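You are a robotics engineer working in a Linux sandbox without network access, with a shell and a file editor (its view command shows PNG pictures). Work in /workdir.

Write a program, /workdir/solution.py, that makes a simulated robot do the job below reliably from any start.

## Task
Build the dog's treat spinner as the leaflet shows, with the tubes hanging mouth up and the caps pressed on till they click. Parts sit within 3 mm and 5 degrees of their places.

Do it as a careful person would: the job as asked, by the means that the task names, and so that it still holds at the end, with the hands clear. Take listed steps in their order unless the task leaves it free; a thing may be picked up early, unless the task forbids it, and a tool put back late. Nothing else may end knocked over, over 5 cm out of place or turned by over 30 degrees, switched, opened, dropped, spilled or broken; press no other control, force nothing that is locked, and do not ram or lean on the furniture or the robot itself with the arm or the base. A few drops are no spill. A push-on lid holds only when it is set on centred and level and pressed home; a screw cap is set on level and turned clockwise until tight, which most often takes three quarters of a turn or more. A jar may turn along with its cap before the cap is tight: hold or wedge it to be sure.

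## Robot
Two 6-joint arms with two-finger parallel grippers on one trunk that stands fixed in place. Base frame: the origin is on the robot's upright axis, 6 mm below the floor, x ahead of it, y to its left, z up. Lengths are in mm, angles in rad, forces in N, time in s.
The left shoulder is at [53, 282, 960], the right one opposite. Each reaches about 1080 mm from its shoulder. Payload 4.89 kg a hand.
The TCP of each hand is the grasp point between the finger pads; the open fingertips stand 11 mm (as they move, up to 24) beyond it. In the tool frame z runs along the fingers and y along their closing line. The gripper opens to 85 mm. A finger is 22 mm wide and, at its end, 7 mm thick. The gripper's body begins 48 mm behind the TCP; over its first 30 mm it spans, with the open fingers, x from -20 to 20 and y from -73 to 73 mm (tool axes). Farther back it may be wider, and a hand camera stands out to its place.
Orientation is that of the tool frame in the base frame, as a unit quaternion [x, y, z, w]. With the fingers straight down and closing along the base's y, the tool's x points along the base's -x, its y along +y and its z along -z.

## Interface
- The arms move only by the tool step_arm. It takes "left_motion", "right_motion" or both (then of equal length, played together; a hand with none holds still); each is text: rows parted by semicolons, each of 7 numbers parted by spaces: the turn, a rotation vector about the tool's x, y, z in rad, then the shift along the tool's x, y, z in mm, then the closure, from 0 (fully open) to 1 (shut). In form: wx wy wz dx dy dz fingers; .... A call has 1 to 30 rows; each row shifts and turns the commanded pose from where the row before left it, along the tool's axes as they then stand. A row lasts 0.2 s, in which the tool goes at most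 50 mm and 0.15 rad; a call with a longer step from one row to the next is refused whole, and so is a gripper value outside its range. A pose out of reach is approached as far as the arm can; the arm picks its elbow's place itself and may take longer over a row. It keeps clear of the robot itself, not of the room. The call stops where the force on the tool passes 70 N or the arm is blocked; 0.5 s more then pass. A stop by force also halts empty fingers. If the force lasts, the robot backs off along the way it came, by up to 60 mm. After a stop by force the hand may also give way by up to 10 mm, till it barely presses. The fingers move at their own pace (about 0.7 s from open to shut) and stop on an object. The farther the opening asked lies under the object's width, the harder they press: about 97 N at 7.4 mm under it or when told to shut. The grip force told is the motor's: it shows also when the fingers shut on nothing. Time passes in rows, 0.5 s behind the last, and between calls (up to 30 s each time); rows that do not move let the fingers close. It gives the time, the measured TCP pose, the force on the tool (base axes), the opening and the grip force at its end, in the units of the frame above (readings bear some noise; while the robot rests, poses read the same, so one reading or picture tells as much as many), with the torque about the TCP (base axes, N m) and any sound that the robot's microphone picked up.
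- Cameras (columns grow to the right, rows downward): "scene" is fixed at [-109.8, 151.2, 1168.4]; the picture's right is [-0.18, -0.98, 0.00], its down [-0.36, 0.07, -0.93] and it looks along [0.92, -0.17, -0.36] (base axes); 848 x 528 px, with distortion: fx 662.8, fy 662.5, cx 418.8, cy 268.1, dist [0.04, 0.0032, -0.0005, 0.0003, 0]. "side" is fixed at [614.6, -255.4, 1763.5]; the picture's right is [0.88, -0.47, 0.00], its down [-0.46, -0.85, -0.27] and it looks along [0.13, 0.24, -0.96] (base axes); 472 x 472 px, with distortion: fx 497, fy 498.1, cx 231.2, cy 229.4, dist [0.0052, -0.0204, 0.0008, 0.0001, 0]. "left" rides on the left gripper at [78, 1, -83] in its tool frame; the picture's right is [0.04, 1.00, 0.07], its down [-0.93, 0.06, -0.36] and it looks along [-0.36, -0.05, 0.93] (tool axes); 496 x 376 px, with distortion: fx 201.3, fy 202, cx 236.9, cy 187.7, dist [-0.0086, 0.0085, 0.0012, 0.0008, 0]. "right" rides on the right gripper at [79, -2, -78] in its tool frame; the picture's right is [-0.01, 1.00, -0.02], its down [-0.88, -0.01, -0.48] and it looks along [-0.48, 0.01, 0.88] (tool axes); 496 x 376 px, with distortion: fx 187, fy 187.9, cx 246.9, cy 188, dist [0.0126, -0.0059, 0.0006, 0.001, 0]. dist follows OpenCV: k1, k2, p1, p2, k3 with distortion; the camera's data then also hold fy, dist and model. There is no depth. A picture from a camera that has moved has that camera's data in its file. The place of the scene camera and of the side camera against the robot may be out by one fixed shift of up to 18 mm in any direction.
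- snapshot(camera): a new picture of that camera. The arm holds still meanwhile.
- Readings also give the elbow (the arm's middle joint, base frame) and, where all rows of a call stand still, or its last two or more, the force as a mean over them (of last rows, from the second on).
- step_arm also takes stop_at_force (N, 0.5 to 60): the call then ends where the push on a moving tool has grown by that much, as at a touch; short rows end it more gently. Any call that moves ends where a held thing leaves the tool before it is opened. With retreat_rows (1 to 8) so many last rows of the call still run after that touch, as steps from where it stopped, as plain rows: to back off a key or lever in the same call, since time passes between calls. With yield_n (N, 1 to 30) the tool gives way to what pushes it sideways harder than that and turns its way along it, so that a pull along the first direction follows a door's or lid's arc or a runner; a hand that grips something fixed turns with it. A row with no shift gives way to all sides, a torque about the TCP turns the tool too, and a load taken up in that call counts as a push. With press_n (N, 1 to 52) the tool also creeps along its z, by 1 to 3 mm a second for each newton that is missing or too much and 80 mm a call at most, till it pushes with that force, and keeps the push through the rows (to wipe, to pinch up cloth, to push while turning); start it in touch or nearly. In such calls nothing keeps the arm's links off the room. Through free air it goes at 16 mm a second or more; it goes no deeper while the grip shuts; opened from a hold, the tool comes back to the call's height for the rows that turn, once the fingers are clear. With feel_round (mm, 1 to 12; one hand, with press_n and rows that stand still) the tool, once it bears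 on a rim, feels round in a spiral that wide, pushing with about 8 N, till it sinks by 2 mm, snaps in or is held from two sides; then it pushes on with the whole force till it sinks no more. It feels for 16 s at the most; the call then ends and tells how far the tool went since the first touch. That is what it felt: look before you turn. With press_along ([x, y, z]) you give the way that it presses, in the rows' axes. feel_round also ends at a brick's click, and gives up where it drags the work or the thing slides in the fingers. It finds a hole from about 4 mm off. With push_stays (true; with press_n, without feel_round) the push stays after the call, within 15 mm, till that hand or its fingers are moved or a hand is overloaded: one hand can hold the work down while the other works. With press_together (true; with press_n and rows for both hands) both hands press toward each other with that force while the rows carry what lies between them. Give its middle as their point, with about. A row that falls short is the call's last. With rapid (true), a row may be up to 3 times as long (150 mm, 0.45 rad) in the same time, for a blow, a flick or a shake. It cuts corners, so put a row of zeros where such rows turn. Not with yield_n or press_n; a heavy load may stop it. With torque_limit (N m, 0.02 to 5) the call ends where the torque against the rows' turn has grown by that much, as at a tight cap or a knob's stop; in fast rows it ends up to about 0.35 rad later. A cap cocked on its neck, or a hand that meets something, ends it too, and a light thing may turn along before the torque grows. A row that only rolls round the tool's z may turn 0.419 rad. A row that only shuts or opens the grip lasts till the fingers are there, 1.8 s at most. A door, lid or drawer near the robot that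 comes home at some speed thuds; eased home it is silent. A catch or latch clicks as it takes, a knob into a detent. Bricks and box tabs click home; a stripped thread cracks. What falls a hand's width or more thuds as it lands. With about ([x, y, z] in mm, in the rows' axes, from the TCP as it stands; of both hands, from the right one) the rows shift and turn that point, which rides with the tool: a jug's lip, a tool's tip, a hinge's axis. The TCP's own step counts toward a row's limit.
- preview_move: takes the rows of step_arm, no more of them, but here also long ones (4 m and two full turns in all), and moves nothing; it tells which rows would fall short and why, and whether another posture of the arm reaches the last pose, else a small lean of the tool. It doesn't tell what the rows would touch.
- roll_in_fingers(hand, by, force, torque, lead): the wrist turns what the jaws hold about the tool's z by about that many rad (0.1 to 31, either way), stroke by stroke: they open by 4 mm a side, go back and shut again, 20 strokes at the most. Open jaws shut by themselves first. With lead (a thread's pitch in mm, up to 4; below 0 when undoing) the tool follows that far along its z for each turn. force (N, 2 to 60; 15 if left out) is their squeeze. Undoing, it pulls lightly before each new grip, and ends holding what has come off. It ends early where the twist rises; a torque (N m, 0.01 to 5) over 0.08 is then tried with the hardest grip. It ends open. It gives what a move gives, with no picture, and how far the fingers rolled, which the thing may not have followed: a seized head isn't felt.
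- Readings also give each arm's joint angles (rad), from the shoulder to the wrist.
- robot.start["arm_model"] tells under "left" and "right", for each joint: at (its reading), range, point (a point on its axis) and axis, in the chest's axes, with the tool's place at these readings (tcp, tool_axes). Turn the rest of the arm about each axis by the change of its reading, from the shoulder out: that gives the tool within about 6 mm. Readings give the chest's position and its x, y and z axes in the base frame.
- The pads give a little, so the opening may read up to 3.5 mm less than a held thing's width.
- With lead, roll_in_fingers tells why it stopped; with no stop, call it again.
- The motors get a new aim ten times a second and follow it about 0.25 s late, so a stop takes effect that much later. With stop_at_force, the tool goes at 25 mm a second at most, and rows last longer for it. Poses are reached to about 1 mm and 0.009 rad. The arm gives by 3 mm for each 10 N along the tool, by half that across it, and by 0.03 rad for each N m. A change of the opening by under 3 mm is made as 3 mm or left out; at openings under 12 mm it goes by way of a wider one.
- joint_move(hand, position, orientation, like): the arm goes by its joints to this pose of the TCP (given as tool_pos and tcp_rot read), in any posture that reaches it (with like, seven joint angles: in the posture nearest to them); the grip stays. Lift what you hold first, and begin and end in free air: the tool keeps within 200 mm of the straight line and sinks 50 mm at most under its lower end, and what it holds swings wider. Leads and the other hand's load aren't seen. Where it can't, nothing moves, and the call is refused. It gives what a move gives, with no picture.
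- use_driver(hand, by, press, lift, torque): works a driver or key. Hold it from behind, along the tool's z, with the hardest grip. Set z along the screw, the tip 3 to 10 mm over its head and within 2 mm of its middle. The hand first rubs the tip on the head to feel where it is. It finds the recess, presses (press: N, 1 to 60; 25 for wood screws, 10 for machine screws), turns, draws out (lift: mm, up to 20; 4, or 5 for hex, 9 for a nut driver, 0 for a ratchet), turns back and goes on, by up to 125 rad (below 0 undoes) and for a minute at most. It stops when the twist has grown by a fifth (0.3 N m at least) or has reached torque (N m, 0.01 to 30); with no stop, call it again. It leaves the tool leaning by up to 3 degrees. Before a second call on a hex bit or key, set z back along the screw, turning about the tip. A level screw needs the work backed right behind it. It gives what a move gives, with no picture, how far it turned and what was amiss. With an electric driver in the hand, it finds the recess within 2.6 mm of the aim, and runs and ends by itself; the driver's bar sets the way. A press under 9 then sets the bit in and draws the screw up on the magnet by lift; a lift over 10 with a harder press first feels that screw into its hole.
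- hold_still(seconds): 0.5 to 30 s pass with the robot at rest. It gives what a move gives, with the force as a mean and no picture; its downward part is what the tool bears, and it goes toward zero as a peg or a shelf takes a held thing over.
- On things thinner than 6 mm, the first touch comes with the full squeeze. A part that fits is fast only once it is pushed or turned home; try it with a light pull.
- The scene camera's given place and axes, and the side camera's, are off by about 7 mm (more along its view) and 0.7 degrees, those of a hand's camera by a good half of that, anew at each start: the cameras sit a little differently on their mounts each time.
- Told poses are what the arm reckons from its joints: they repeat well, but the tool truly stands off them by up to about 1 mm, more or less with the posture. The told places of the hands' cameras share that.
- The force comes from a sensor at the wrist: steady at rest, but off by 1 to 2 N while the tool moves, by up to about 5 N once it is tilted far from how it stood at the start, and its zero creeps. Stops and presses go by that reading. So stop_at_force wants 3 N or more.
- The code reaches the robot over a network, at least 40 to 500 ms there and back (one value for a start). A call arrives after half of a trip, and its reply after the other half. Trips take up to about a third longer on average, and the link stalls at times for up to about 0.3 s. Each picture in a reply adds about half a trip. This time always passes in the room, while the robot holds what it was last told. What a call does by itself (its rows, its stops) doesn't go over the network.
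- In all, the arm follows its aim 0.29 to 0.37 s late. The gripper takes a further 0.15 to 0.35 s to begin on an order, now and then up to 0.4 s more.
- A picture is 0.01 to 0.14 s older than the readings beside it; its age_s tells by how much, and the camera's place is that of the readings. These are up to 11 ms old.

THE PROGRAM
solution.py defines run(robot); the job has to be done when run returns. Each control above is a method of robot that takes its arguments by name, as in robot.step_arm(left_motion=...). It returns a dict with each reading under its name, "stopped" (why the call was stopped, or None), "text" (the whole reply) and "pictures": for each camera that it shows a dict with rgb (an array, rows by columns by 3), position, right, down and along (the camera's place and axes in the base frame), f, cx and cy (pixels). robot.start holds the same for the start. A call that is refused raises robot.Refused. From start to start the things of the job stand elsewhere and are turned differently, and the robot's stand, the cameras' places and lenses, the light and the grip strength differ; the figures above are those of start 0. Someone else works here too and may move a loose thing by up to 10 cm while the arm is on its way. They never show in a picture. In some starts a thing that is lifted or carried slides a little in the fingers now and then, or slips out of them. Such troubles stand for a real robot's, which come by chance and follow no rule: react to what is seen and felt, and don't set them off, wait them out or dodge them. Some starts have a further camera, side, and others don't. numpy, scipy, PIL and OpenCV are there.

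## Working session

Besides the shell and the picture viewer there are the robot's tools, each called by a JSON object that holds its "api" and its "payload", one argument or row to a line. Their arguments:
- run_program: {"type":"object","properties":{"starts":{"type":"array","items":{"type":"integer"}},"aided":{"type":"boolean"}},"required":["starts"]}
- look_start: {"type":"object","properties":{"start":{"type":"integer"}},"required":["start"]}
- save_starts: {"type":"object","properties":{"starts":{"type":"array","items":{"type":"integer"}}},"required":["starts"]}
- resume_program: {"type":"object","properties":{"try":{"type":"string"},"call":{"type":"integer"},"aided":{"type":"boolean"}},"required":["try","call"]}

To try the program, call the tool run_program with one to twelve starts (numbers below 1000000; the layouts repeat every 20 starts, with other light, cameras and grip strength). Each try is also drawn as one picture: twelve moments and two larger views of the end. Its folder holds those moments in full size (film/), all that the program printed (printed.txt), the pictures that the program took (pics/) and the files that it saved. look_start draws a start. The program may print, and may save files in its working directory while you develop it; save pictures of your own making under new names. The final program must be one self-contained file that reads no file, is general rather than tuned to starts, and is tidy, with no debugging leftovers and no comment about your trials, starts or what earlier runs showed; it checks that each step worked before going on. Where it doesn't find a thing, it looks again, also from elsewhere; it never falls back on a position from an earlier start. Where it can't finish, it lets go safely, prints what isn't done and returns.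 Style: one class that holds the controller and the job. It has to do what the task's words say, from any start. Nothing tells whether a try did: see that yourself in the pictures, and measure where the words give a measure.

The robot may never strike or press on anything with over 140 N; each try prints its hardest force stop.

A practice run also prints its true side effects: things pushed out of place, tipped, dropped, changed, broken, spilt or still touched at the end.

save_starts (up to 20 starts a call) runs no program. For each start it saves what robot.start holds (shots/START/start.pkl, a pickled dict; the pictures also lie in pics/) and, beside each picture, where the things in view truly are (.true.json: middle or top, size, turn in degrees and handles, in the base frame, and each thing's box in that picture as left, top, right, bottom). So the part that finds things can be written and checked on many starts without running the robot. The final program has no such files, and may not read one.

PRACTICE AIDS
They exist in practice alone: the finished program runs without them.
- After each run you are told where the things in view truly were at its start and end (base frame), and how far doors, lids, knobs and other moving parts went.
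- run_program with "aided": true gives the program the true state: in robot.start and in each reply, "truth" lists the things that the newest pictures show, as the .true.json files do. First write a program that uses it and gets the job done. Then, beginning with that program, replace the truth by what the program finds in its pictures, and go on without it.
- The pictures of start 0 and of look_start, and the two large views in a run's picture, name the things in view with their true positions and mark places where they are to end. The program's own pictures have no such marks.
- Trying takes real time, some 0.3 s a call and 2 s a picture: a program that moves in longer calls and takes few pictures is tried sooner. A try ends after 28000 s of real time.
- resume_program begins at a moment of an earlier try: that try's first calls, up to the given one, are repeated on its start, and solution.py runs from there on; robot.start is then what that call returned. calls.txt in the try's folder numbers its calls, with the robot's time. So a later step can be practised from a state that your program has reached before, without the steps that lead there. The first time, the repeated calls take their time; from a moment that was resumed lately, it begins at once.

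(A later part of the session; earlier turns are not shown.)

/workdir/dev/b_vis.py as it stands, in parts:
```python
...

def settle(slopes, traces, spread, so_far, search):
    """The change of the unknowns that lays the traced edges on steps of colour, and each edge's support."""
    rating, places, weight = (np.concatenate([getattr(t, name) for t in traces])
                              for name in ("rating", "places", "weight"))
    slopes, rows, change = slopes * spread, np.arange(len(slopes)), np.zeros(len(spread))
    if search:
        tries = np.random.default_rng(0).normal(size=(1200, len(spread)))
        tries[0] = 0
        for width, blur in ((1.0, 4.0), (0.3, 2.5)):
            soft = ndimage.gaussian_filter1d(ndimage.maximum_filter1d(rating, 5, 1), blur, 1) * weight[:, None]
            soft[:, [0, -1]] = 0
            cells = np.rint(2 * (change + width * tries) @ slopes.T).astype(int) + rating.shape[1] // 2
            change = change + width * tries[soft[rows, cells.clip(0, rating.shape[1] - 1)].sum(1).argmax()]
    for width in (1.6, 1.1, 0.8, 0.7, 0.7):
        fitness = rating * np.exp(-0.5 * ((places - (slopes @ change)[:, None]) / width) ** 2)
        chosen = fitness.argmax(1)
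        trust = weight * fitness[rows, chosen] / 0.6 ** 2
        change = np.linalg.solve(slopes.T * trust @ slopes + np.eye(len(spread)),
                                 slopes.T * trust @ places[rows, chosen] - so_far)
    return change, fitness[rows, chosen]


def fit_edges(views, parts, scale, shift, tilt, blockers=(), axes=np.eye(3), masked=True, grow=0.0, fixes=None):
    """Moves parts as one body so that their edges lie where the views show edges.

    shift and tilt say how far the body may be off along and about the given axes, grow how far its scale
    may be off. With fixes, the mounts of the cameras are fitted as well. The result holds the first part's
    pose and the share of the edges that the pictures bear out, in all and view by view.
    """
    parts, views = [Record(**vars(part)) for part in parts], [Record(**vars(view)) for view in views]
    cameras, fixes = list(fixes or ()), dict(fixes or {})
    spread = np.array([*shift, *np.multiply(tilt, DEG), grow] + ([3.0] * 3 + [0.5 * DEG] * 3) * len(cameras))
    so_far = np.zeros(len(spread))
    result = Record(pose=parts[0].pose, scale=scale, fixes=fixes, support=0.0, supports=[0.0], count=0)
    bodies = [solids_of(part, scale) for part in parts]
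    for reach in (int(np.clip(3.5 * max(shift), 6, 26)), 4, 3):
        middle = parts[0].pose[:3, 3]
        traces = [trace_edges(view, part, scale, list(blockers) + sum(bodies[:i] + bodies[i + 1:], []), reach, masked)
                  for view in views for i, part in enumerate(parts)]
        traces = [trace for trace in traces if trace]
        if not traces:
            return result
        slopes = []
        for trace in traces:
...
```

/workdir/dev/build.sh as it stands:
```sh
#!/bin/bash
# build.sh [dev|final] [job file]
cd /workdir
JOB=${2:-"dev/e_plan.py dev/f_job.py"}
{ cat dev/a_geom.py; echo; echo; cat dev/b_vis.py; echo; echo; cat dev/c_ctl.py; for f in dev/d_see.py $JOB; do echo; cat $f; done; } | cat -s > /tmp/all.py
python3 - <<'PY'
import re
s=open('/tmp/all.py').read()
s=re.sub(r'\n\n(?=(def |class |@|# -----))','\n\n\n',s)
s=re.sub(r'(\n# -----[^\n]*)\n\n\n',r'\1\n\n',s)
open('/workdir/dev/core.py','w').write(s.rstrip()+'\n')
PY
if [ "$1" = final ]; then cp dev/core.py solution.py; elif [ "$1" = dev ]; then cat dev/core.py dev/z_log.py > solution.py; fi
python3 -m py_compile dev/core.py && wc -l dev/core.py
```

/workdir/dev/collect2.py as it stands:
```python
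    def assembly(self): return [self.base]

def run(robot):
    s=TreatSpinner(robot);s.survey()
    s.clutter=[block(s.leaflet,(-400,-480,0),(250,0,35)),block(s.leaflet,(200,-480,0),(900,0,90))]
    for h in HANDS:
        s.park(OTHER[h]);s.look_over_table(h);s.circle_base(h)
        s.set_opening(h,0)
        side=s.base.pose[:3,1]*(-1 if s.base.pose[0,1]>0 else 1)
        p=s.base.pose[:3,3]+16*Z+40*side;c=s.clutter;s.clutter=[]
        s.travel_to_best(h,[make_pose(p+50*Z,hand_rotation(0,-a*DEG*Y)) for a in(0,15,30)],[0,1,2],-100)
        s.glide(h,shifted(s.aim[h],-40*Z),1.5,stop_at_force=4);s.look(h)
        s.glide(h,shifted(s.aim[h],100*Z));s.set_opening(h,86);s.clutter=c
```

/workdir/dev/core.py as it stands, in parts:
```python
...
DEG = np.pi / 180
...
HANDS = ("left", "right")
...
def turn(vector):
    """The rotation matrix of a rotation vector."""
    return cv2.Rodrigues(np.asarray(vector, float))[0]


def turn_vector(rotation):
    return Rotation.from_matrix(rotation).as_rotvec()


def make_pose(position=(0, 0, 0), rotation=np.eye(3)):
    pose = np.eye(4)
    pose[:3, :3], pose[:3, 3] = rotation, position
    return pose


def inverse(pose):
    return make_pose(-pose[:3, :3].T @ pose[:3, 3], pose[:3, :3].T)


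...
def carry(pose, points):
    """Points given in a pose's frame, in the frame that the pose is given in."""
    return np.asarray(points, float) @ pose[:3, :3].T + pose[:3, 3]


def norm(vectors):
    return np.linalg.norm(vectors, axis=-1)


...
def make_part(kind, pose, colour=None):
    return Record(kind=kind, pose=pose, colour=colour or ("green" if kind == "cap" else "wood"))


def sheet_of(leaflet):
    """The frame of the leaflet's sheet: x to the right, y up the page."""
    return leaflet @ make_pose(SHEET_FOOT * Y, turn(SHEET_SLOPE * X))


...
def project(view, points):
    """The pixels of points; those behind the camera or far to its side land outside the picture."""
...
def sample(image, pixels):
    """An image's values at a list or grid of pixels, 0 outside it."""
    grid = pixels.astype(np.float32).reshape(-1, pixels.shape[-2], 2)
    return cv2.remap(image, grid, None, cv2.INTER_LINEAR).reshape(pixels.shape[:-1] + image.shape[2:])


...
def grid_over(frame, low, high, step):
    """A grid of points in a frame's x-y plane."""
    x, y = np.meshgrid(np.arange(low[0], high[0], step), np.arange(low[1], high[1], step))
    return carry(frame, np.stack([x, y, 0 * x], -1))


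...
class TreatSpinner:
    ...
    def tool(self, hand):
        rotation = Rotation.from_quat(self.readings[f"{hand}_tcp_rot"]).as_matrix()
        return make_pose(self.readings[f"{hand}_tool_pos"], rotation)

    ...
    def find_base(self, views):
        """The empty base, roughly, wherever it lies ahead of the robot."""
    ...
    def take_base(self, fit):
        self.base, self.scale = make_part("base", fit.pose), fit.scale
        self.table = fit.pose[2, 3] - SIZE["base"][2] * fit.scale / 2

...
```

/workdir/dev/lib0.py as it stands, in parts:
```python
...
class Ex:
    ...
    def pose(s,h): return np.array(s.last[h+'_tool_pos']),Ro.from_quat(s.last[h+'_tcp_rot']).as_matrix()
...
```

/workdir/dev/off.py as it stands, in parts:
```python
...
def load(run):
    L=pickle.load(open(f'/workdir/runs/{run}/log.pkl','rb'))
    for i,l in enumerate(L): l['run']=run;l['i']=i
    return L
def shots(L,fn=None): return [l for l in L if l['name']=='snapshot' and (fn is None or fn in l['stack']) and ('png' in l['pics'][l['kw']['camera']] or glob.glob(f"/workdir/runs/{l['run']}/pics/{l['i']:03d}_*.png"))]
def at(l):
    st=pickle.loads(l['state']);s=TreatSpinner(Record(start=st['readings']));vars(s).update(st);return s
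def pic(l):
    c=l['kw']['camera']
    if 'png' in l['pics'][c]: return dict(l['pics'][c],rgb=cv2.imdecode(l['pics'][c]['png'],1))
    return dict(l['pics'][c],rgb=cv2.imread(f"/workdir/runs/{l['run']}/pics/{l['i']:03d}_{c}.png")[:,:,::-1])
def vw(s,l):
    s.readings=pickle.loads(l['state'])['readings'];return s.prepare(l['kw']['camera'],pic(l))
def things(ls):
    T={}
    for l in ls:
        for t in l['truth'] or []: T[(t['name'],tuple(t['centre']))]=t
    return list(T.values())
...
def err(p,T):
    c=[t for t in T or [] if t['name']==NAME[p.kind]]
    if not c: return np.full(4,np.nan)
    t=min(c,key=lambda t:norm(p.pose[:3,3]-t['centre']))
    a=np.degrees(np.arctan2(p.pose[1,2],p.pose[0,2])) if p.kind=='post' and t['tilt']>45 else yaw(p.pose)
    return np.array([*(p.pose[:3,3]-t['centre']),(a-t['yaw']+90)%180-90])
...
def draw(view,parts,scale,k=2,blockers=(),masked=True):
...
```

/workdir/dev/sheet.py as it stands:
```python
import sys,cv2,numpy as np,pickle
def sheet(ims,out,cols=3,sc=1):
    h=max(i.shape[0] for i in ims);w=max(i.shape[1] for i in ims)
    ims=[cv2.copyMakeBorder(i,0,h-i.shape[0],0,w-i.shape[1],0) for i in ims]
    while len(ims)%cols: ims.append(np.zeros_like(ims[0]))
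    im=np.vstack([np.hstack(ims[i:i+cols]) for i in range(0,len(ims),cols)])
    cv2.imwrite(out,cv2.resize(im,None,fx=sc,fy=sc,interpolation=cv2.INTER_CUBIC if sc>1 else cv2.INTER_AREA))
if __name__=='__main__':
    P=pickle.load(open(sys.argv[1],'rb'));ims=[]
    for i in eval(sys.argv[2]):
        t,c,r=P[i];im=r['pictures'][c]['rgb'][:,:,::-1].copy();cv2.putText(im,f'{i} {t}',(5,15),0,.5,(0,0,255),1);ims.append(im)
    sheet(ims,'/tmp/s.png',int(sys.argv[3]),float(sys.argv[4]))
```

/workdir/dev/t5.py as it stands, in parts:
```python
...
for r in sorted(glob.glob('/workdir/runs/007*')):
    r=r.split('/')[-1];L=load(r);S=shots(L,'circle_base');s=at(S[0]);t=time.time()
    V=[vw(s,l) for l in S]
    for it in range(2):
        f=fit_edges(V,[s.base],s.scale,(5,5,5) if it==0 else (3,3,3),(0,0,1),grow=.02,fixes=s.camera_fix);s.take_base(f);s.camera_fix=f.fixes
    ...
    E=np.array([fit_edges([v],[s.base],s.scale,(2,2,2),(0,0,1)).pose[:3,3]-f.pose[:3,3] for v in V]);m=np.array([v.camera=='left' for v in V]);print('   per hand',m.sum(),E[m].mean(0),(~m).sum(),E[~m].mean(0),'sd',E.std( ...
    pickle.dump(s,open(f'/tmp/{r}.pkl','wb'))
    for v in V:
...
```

```bash
cd /workdir && python3 - <<'EOF'
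import pickle,glob,cv2
for d in glob.glob('runs/007*'):
    L=pickle.load(open(d+'/log.pkl','rb'));F=[f for f in sorted(glob.glob(d+'/pics/*.png')) if '/000_' not in f]
    S=[l for l in L if l['name']=='snapshot'];assert len(S)==len(F)
    for l,f in zip(S,F):
        c=l['kw']['camera'];assert c in f;l['pics'][c]['png']=cv2.imencode('.png',cv2.imread(f)[:,:,::-1])[1]
    pickle.dump(L,open(d+'/log.pkl','wb'))
EOF
cd dev && python3 t5.py
```

```text
007_start1 [ 0.38  0.43 -0.08 -0.15] len 301.9 [302.0, 127.0, 32.0] 0.8 top 772.0 [772.9 772.8] [740.0, 772.0] 739.9 1.1
   per hand 6 [ 0.2   0.07 -0.03] 6 [-0.11 -0.03 -0.04] sd [0.21 0.15 0.14]
007_start10 [-1.09  0.05 -0.6   0.13] len 297.4 [298.0, 125.0, 32.0] 0.75 top 779.2 [779.6  780.16] [748.0, 780.0] 747.6 0.9
   per hand 6 [-0.14 -0.2  -0.12] 6 [0.11 0.16 0.06] sd [0.21 0.28 0.32]
007_start12 [-0.08  0.25 -0.7   0.06] len 299.4 [299.0, 125.0, 32.0] 0.47 top 769.2 [769.5  770.18] [738.0, 770.0] 737.4 0.9
   per hand 6 [-0.02  0.26  0.21] 6 [-0.5  -0.05  0.59] sd [0.99 0.58 1.63]
007_start14 [-12.15   6.85  -0.74  -0.46] len 339.0 [327.0, 137.0, 35.0] 0.35 top 771.3 [772.38 772.5 ] [737.0, 772.0] 735.2 0.9
   per hand 6 [-2.26  1.99  2.23] 6 [ 0.15  1.79 -2.  ] sd [3.23 2.19 4.28]
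007_start3 [ 0.73  0.33 -0.22  0.28] len 304.5 [305.0, 128.0, 32.0] 0.75 top 768.0 [769.06 768.96] [736.0, 768.0] 735.6 1.0
   per hand 6 [ 0.11 -0.12 -0.02] 6 [-0.13  0.1  -0.05] sd [0.2  0.23 0.14]
007_start7 [-0.35  1.21 -0.04 -0.21] len 307.8 [308.0, 129.0, 33.0] 0.7 top 775.3 [774.26 776.  ] [743.0, 775.0] 742.6 1.0
   per hand 6 [ 0.18 -0.46 -0.18] 6 [-0.07  0.22  0.05] sd [0.36 0.47 0.31]
('endbot', 'faces eye') [-0.58 -0.59  0.17  0.46] 44
('endtop', 'away') [-0.05  0.    0.07  0.    0.04  0.02] 1193
('endtop', 'faces eye') [ 0.02 -0.04] 20
('pitch', 0.5) [-0.    0.03  0.06 -0.05  0.03 -0.01] 2487
('pitch', 1.5) [0.1  0.12 0.19 0.02 0.12 0.08] 2107
('sidebot', 'faces eye') [-1.42 -0.35 -0.15 -0.44 -0.89 -0.59] 237
('sidetop', 'away') [-0.14 -0.23 -0.08 -0.29 -0.2  -0.32] 1850
('sidetop', 'faces eye') [-0.06 -0.06 -0.02 -0.   -0.02 -0.05] 516
('sockx', 'away') [0.07 0.11 0.09 0.03 0.05 0.05] 2395
('sockx', 'faces eye') [-0.07  0.02 -0.1   0.08 -0.09 -0.12] 2199
('socky', 'away') [ 0.02  0.04 -0.02  0.05 -0.09 -0.06] 1610
('socky', 'faces eye') [-0.04  0.08  0.03  0.27  0.12  0.06] 1325
('vert', 'away') [-0.27 -0.1  -0.18  0.01 -0.07  0.02] 458
('vert', 'faces eye') [-0.18 -0.26  0.16] 24
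```

```bash
cd /workdir/dev && cat > t6.py <<'EOF'
from off import *
ims=[]
for r in sorted(glob.glob('/workdir/runs/007*')):
    r=r.split('/')[-1];L=load(r);S=shots(L,'circle_base');s=at(S[0]);T=things(S)
    print(r,err(s.base,T),s.scale*310)
    s2=pickle.load(open(f'/tmp/{r}.pkl','rb'));print('   ',[(x[:3,3],turn_vector(x[:3,:3])/DEG) for x in s2.camera_fix.values()])
    if r[-2:] in('12','14'):
        V=[vw(s,l) for l in shots(L,'survey')];f=s.find_base(V);print(f.supports)
        for v in V: v.pose=v.told@f.fixes[v.camera]
        ims.append(draw(V[0],[make_part('base',f.pose)],f.scale))
        ims+=[draw(vw(s2,S[i]),[s2.base],s2.scale) for i in (4,10)]
sheet(ims,'/tmp/s.png',3,.6)
EOF
python3 t6.py
```

```text
007_start1 [-0.21  0.03 -2.08 -0.59] 299.30007555944206
    [(array([ 0.86,  0.78, -3.95]), array([-0.19,  0.1 , -0.13])), (array([-1.18,  1.36, -3.87]), array([-0.31,  0.22, -0.28]))]
007_start10 [ 2.54 -2.57 -6.42 -0.02] 300.4115400102496
    [(array([ 0.61,  2.32, -2.89]), array([ 0.1 , -0.19,  0.09])), (array([2.06, 3.34, 1.77]), array([ 0.12,  0.1 , -0.38]))]
007_start12 [-3.   -0.95 -2.73 -0.49] 293.87187496811606
    [(array([  2.59,   1.46, -11.98]), array([-0.42, -0.12, -0.12])), (array([ 0.2 ,  2.93, -2.73]), array([-0.24,  0.17, -0.59]))]
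[np.float64(0.7292677467117872), np.float64(0.5270276958430573)]
007_start14 [-23.01 -14.6   10.73  -1.21] 310.1451956444905
    [(array([ 5.24, -6.78, -7.28]), array([ 0.  ,  0.01, -0.42])), (array([  8.64,  -4.63, -15.05]), array([-0.3 , -0.2 , -0.36]))]
[np.float64(0.41779968620830604), np.float64(0.4973454495568513)]
007_start3 [-7.13 -0.73  6.75  0.66] 299.79222798824173
    [(array([0.89, 0.18, 1.64]), array([ 0.25, -0.32,  0.29])), (array([0.21, 0.58, 0.46]), array([ 0.44, -0.07, -0.02]))]
007_start7 [-6.54  3.57  3.22 -0.32] 302.4383717757138
    [(array([-1.02,  3.35, -0.33]), array([-0.01,  0.36,  0.23])), (array([-1.16,  1.42, -1.61]), array([ 0.31, -0.4 , -0.32]))]
```

View /tmp/s.png

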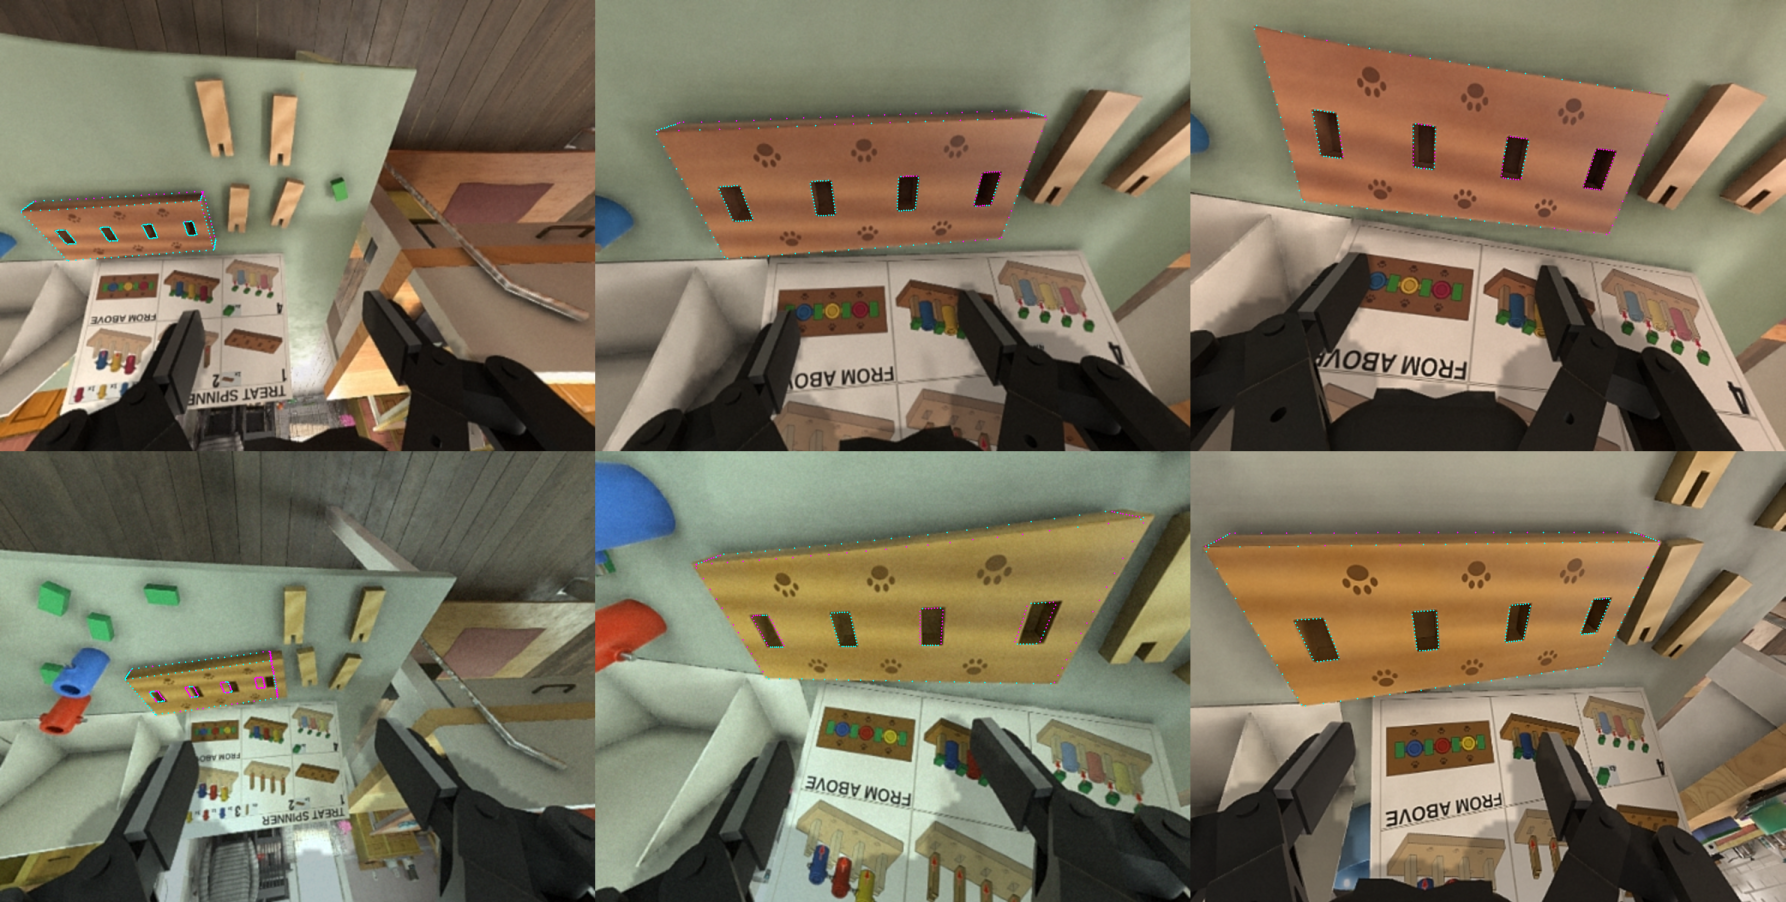

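```bash
cd /workdir/dev && cat > t7.py <<'EOF'
from off import *
ims=[]
for r in ('007_start12','007_start14','007_start1'):
    L=load(r);S=shots(L,'circle_base');s=pickle.load(open(f'/tmp/{r}.pkl','rb'));b=[t for t in things(S) if t['name']=='spinner base'][0]
    v=vw(s,S[10]);g=grid_over(make_pose(b['centre'],turn(b['yaw']*DEG*Z))@make_pose(16*Z),(-170,-75),(170,75),.5)[::-1]
    ims.append((sample(v.rgb,project(v,g))[:,:,::-1]*255).astype(np.uint8))
    v=vw(s,S[9]);g=grid_over(sheet_of(s.leaflet),(55,30),(225,105),.25)[::-1]
    ims.append((sample(v.rgb,project(v,g))[:,:,::-1]*255).astype(np.uint8))
    print(r,b['yaw'],[(l['pics'][l['kw']['camera']]['dist'],l['pics'][l['kw']['camera']]['f'],l['pics'][l['kw']['camera']]['model']) for l in (S[0],S[6])])
sheet(ims,'/tmp/s.png',2,1)
np.set_printoptions(precision=4)
for k in range(40):
    p=pickle.load(open(f'/workdir/shots/{k}/start.pkl','rb'))['pictures']
    for h in HANDS:
        if abs(p[h]['dist'][:2]).max()>.035 or p[h]['model']!='radial': print(k,h,p[h]['dist'],p[h]['f'],p[h]['model'])
EOF
python3 t7.py
```

```text
007_start12 -92.0 [(array([-0.04,  0.03, -0.  , -0.  ,  0.  ]), 194.8, 'radial'), (array([-0.02,  0.03, -0.  , -0.  ,  0.  ]), 196.1, 'radial')]
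007_start14 94.0 [(array([ 0.03,  0.  ,  0.  , -0.  ,  0.  ]), 184.0, 'radial'), (array([-0.,  0.,  0., -0.,  0.]), 208.5, 'radial')]
007_start1 12.0 [(array([ 0.03, -0.02,  0.  ,  0.  ,  0.  ]), 219.3, 'radial'), (array([-0.04,  0.01,  0.  , -0.  ,  0.  ]), 220.1, 'radial')]
1 right [-0.0354  0.0085  0.0019 -0.0012  0.    ] 220.1 radial
4 right [-0.0378  0.0086 -0.0006 -0.0006  0.    ] 226.6 radial
5 right [-0.0469  0.0208 -0.0003  0.0016  0.    ] 196.8 radial
8 left [-0.0469  0.0068 -0.0008  0.0016  0.    ] 215.1 radial
9 right [-0.0399  0.0113 -0.0005  0.0006  0.    ] 229.9 radial
12 left [-0.0369  0.0306 -0.0001 -0.0005  0.    ] 194.8 radial
15 right [-0.043   0.0216  0.0002  0.0014  0.    ] 183.7 radial
17 left [-0.0414  0.0109  0.0011 -0.0001  0.    ] 185.5 radial
17 right [-0.0434  0.0148 -0.0001 -0.0006  0.    ] 229.0 radial
19 left [-0.0465  0.006  -0.0011  0.      0.    ] 229.3 radial
21 left [-0.0394  0.015   0.0009  0.0013  0.    ] 209.0 radial
22 left [-0.0428  0.0008  0.0008 -0.0007  0.    ] 206.3 radial
24 left [-0.0369  0.0027 -0.0004 -0.0012  0.    ] 222.3 radial
28 right [-0.0365  0.0068  0.0001 -0.0002  0.    ] 215.7 radial
31 left [-0.0393  0.0308 -0.0001  0.0011  0.    ] 221.6 radial
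32 left [-0.0449  0.0192  0.0017  0.0008  0.    ] 190.6 radial
34 left [-0.046   0.0124  0.0016  0.0004  0.    ] 211.3 radial
34 right [-0.0376  0.0093  0.0008  0.0001  0.    ] 237.6 radial
35 right [-0.0384  0.0075  0.0011 -0.001   0.    ] 214.2 radial
39 right [-0.0469  0.001   0.0007 -0.0001  0.    ] 231.8 radial
```

View /tmp/s.png

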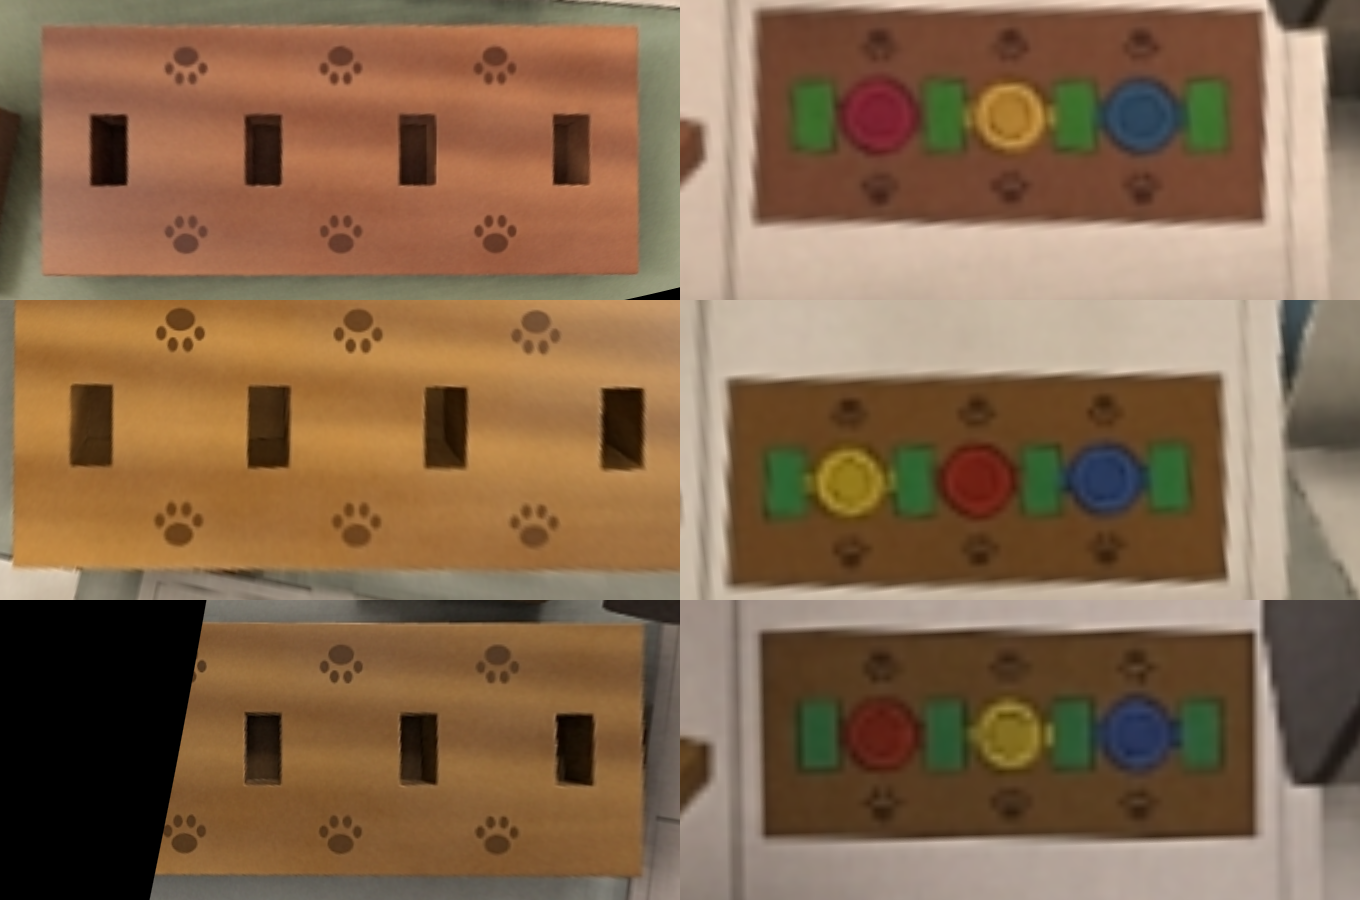

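```bash
cd /workdir/dev && python3 - <<'EOF'
s=open('b_vis.py').read()
a=s.index('def settle(');b=s.index('def fit_edges(')
s=s[:a]+'''def settle(slopes, traces, spread, so_far, search):
    """The change of the unknowns that lays the traced edges on steps of colour, and each edge's support."""
    rating, places, weight = (np.concatenate([getattr(t, name) for t in traces])
                              for name in ("rating", "places", "weight"))
    slopes, rows = slopes * spread, np.arange(len(slopes))
    narrow, wide = (1.6, 1.1, 0.8, 0.7, 0.7), (6, 4.5, 3.2, 2.2, 1.6, 1.1, 0.8, 0.7)
    beginnings = [(np.zeros(len(spread)), narrow)]
    if search:
        soft = ndimage.gaussian_filter1d(ndimage.maximum_filter1d(rating, 5, 1), 3.5, 1) * weight[:, None]
        soft[:, [0, -1]] = 0
        tries, some = np.random.default_rng(0).normal(size=(2000, len(spread))), rows[::len(rows) // 600 + 1]
        tries[::3] *= 0.4
        cells = np.rint(2 * tries @ slopes[some].T).astype(int) + rating.shape[1] // 2
        best = tries[np.argsort(-soft[some, cells.clip(0, rating.shape[1] - 1)].sum(1))[:4]]
        beginnings += list(product(best, (narrow, wide)))
    peaks = np.argsort(-rating, 1)[:, :8]
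    rating, places, results = rating[rows[:, None], peaks], places[rows[:, None], peaks], []
    for change, widths in beginnings:
        for width in widths:
            fitness = rating * np.exp(-0.5 * ((places - (slopes @ change)[:, None]) / width) ** 2)
            chosen = fitness.argmax(1)
            trust = weight * fitness[rows, chosen] / 0.6 ** 2
            change = np.linalg.solve(slopes.T * trust @ slopes + np.eye(len(spread)),
                                     slopes.T * trust @ places[rows, chosen] - so_far)
        results.append((weight @ fitness[rows, chosen] - 0.3 * norm(so_far + change) ** 2, change, fitness[rows, chosen]))
    return max(results, key=lambda result: result[0])[1:]


'''+s[b:]
s=s.replace("for reach in (int(np.clip(3.5 * max(shift), 6, 26)), 4, 3):","for reach in (int(np.clip(3.5 * max(shift), 6, 30)), 4, 3):")
open('b_vis.py','w').write(s)
EOF
./build.sh none dev/collect2.py; sed -i 's/    V=\[vw(s,l) for l in S\]\n    for it/XX/' t5.py
python3 - <<'EOF'
s=open('t5.py').read()
s=s.replace("t=time.time()\n","t=time.time()\n    s.table=740;f=s.find_base([vw(s,l) for l in shots(L,'survey')]);s.take_base(f);print('   survey',err(s.base,things(S)),round(f.scale*310),round(f.support,2))\n",1)
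s=s.replace("pickle.dump(s,","print('   ',np.array(f.supports),*[np.r_[x[:3,3],turn_vector(x[:3,:3])/DEG] for x in s.camera_fix.values()]);pickle.dump(s,")
open('t5.py','w').write(s)
EOF
python3 t5.py
```

```text
855 dev/core.py
   survey [-0.17  0.02 -2.11 -0.59] 299 0.78
007_start1 [ 0.38  0.43 -0.08 -0.15] len 301.9 [302.0, 127.0, 32.0] 0.8 top 772.0 [772.9 772.8] [740.0, 772.0] 739.9 1.3
   per hand 6 [ 0.2   0.07 -0.03] 6 [-0.11 -0.03 -0.03] sd [0.21 0.15 0.14]
    [0.76 0.75 0.83 0.8  0.87 0.8  0.76 0.71 0.81 0.81 0.86 0.82] [ 0.86  0.78 -3.95 -0.19  0.1  -0.13] [-1.18  1.36 -3.87 -0.31  0.22 -0.28]
   survey [ 2.57 -2.55 -6.43 -0.02] 300 0.77
007_start10 [-1.08  0.05 -0.6   0.13] len 297.4 [298.0, 125.0, 32.0] 0.75 top 779.2 [779.6  780.16] [748.0, 780.0] 747.6 1.1
   per hand 6 [-0.14 -0.2  -0.12] 6 [0.1  0.15 0.07] sd [0.21 0.28 0.32]
    [0.74 0.82 0.81 0.77 0.81 0.75 0.73 0.46 0.77 0.76 0.76 0.74] [ 0.6   2.31 -2.89  0.1  -0.19  0.09] [ 2.07  3.33  1.76  0.12  0.1  -0.38]
   survey [-2.87 -1.04 -2.73 -0.49] 294 0.64
007_start12 [-0.07  0.25 -0.71  0.06] len 299.4 [299.0, 125.0, 32.0] 0.47 top 769.2 [769.5  770.18] [738.0, 770.0] 737.3 1.1
   per hand 6 [-0.02  0.25  0.21] 6 [ 0.7  -0.94  0.97] sd [1.05 1.13 2.24]
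    [0.66 0.59 0.68 0.56 0.54 0.5  0.32 0.06 0.2  0.4  0.41 0.56] [  2.6    1.46 -11.96  -0.42  -0.12  -0.12] [ 0.21  2.93 -2.72 -0.23  0.17 -0.59]
   survey [-15.2   -2.     7.94  -0.92] 321 0.67
007_start14 [ 0.01  0.24 -0.18 -0.43] len 328.2 [327.0, 137.0, 35.0] 0.78 top 771.3 [772.38 772.5 ] [737.0, 772.0] 736.4 1.2
   per hand 6 [0.06 0.01 0.03] 6 [-0.1   0.03 -0.03] sd [0.15 0.13 0.15]
    [0.86 0.82 0.8  0.74 0.78 0.84 0.75 0.7  0.77 0.75 0.77 0.82] [-2.59 -0.08 12.41 -0.09  0.25 -0.37] [-0.33  2.87 -0.59 -0.47 -0.02 -0.33]
   survey [-7.33 -0.58  6.9   0.67] 300 0.75
007_start3 [ 0.74  0.33 -0.22  0.28] len 304.5 [305.0, 128.0, 32.0] 0.75 top 768.0 [769.06 768.96] [736.0, 768.0] 735.6 1.2
   per hand 6 [ 0.11 -0.12 -0.02] 6 [-0.13  0.1  -0.05] sd [0.19 0.23 0.14]
    [0.76 0.82 0.83 0.7  0.78 0.7  0.75 0.59 0.74 0.77 0.74 0.8 ] [ 0.89  0.17  1.65  0.25 -0.32  0.29] [ 0.21  0.58  0.47  0.43 -0.07 -0.02]
   survey [-6.56  3.62  3.25 -0.33] 302 0.75
007_start7 [-0.34  1.21 -0.06 -0.21] len 307.9 [308.0, 129.0, 33.0] 0.7 top 775.3 [774.26 776.  ] [743.0, 775.0] 742.6 1.2
   per hand 6 [ 0.18 -0.46 -0.18] 6 [-0.06  0.23  0.05] sd [0.36 0.47 0.3 ]
    [0.71 0.7  0.73 0.57 0.72 0.52 0.81 0.59 0.75 0.73 0.77 0.71] [-1.01  3.33 -0.34 -0.01  0.35  0.24] [-1.17  1.42 -1.61  0.31 -0.4  -0.31]
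('endbot', 'faces eye') [-0.58 -0.59  0.17  0.4 ] 44
('endtop', 'away') [-0.04  0.    0.08  0.07  0.04  0.01] 1317
('endtop', 'faces eye') [ 0.01 -0.04] 20
('pitch', 0.5) [-0.    0.03  0.05  0.04  0.03  0.  ] 2766
('pitch', 1.5) [0.1  0.12 0.2  0.13 0.12 0.08] 2288
('sidebot', 'faces eye') [-1.42 -0.34 -0.17 -1.08 -0.92 -0.61] 217
('sidetop', 'away') [-0.14 -0.23 -0.08 -0.26 -0.2  -0.32] 2008
('sidetop', 'faces eye') [-0.06 -0.06 -0.02 -0.02 -0.02 -0.06] 570
('sockx', 'away') [0.06 0.11 0.09 0.1  0.05 0.06] 2628
('sockx', 'faces eye') [-0.07  0.02 -0.1   0.   -0.09 -0.13] 2426
('socky', 'away') [ 0.03  0.03 -0.03 -0.   -0.08 -0.05] 1784
('socky', 'faces eye') [-0.04  0.08  0.03  0.16  0.13  0.05] 1499
('vert', 'away') [-0.27 -0.11 -0.18 -0.07 -0.08  0.04] 497
('vert', 'faces eye') [-0.16 -0.26 -0.  ] 25
```

```bash
cd /workdir/dev && cat > t6.py <<'EOF'
from off import *
ims=[]
r='007_start12';L=load(r);S=shots(L,'circle_base');s=pickle.load(open(f'/tmp/{r}.pkl','rb'))
for i,l in enumerate(S):
    v=vw(s,l);g=fit_edges([v],[s.base],s.scale,(4,4,4),(1,1,1))
    print(i,g.pose[:3,3]-s.base.pose[:3,3],turn_vector(g.pose[:3,:3]@s.base.pose[:3,:3].T)/DEG,round(g.support,2),pic(l)['age_s'],s.readings['chest position'],carry(inverse(s.tool(v.camera)),v.told[:3,3]))
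    if i in (6,7,8,9): ims.append(draw(v,[s.base],s.scale))
sheet(ims,'/tmp/s.png',2,.8)
EOF
python3 t6.py
```

```text
0 [-0.07 -0.2   0.07] [-0.28  0.02 -0.17] 0.7 0.034 [0.1, -0.1, 960.1] [ 82.79  -4.82 -76.65]
1 [-0.18  0.69  0.18] [-0.08  0.16 -0.14] 0.63 0.049 [0.1, -0.1, 960.1] [ 82.74  -4.78 -76.74]
2 [-0.27  0.27  0.41] [-0.09  0.45 -0.1 ] 0.71 0.044 [0.1, -0.2, 960.1] [ 82.77  -4.41 -77.04]
3 [-0.12  0.25 -0.06] [-0.04  0.19  0.  ] 0.58 0.025 [0.1, -0.1, 960.1] [ 82.65  -4.61 -76.71]
4 [0.31 0.2  0.01] [0.   0.28 0.01] 0.57 0.025 [0.1, -0.1, 960.1] [ 82.38  -4.19 -76.02]
5 [0.14 0.11 0.32] [ 0.03  0.39 -0.12] 0.51 0.028 [0.1, -0.1, 960.1] [ 82.57  -4.76 -77.07]
6 [ 0.21  0.47 -0.04] [ 0.77 -0.22 -0.09] 0.33 0.022 [-0.0, -0.1, 960.1] [ 79.94   4.21 -79.21]
7 [ 3.84 -3.63  7.64] [ 0.39  0.22 -0.19] 0.14 0.052 [-0.0, -0.1, 960.1] [ 79.91   4.97 -79.5 ]
8 [-0.28 -0.9  -0.46] [ 0.04  0.16 -0.08] 0.28 0.031 [0.1, -0.0, 960.1] [ 79.6    4.61 -79.11]
9 [-0.01 -0.43 -0.23] [0.04 0.14 0.12] 0.41 0.032 [0.1, -0.2, 960.1] [ 79.59   4.5  -79.34]
10 [ 0.06 -0.33  0.11] [ 0.24  0.25 -0.03] 0.42 0.036 [0.2, -0.1, 960.1] [ 79.65   4.68 -79.27]
11 [ 0.37 -0.51  0.06] [ 0.06 -0.04 -0.06] 0.61 0.025 [0.2, -0.1, 960.1] [ 79.51   3.97 -79.51]
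```

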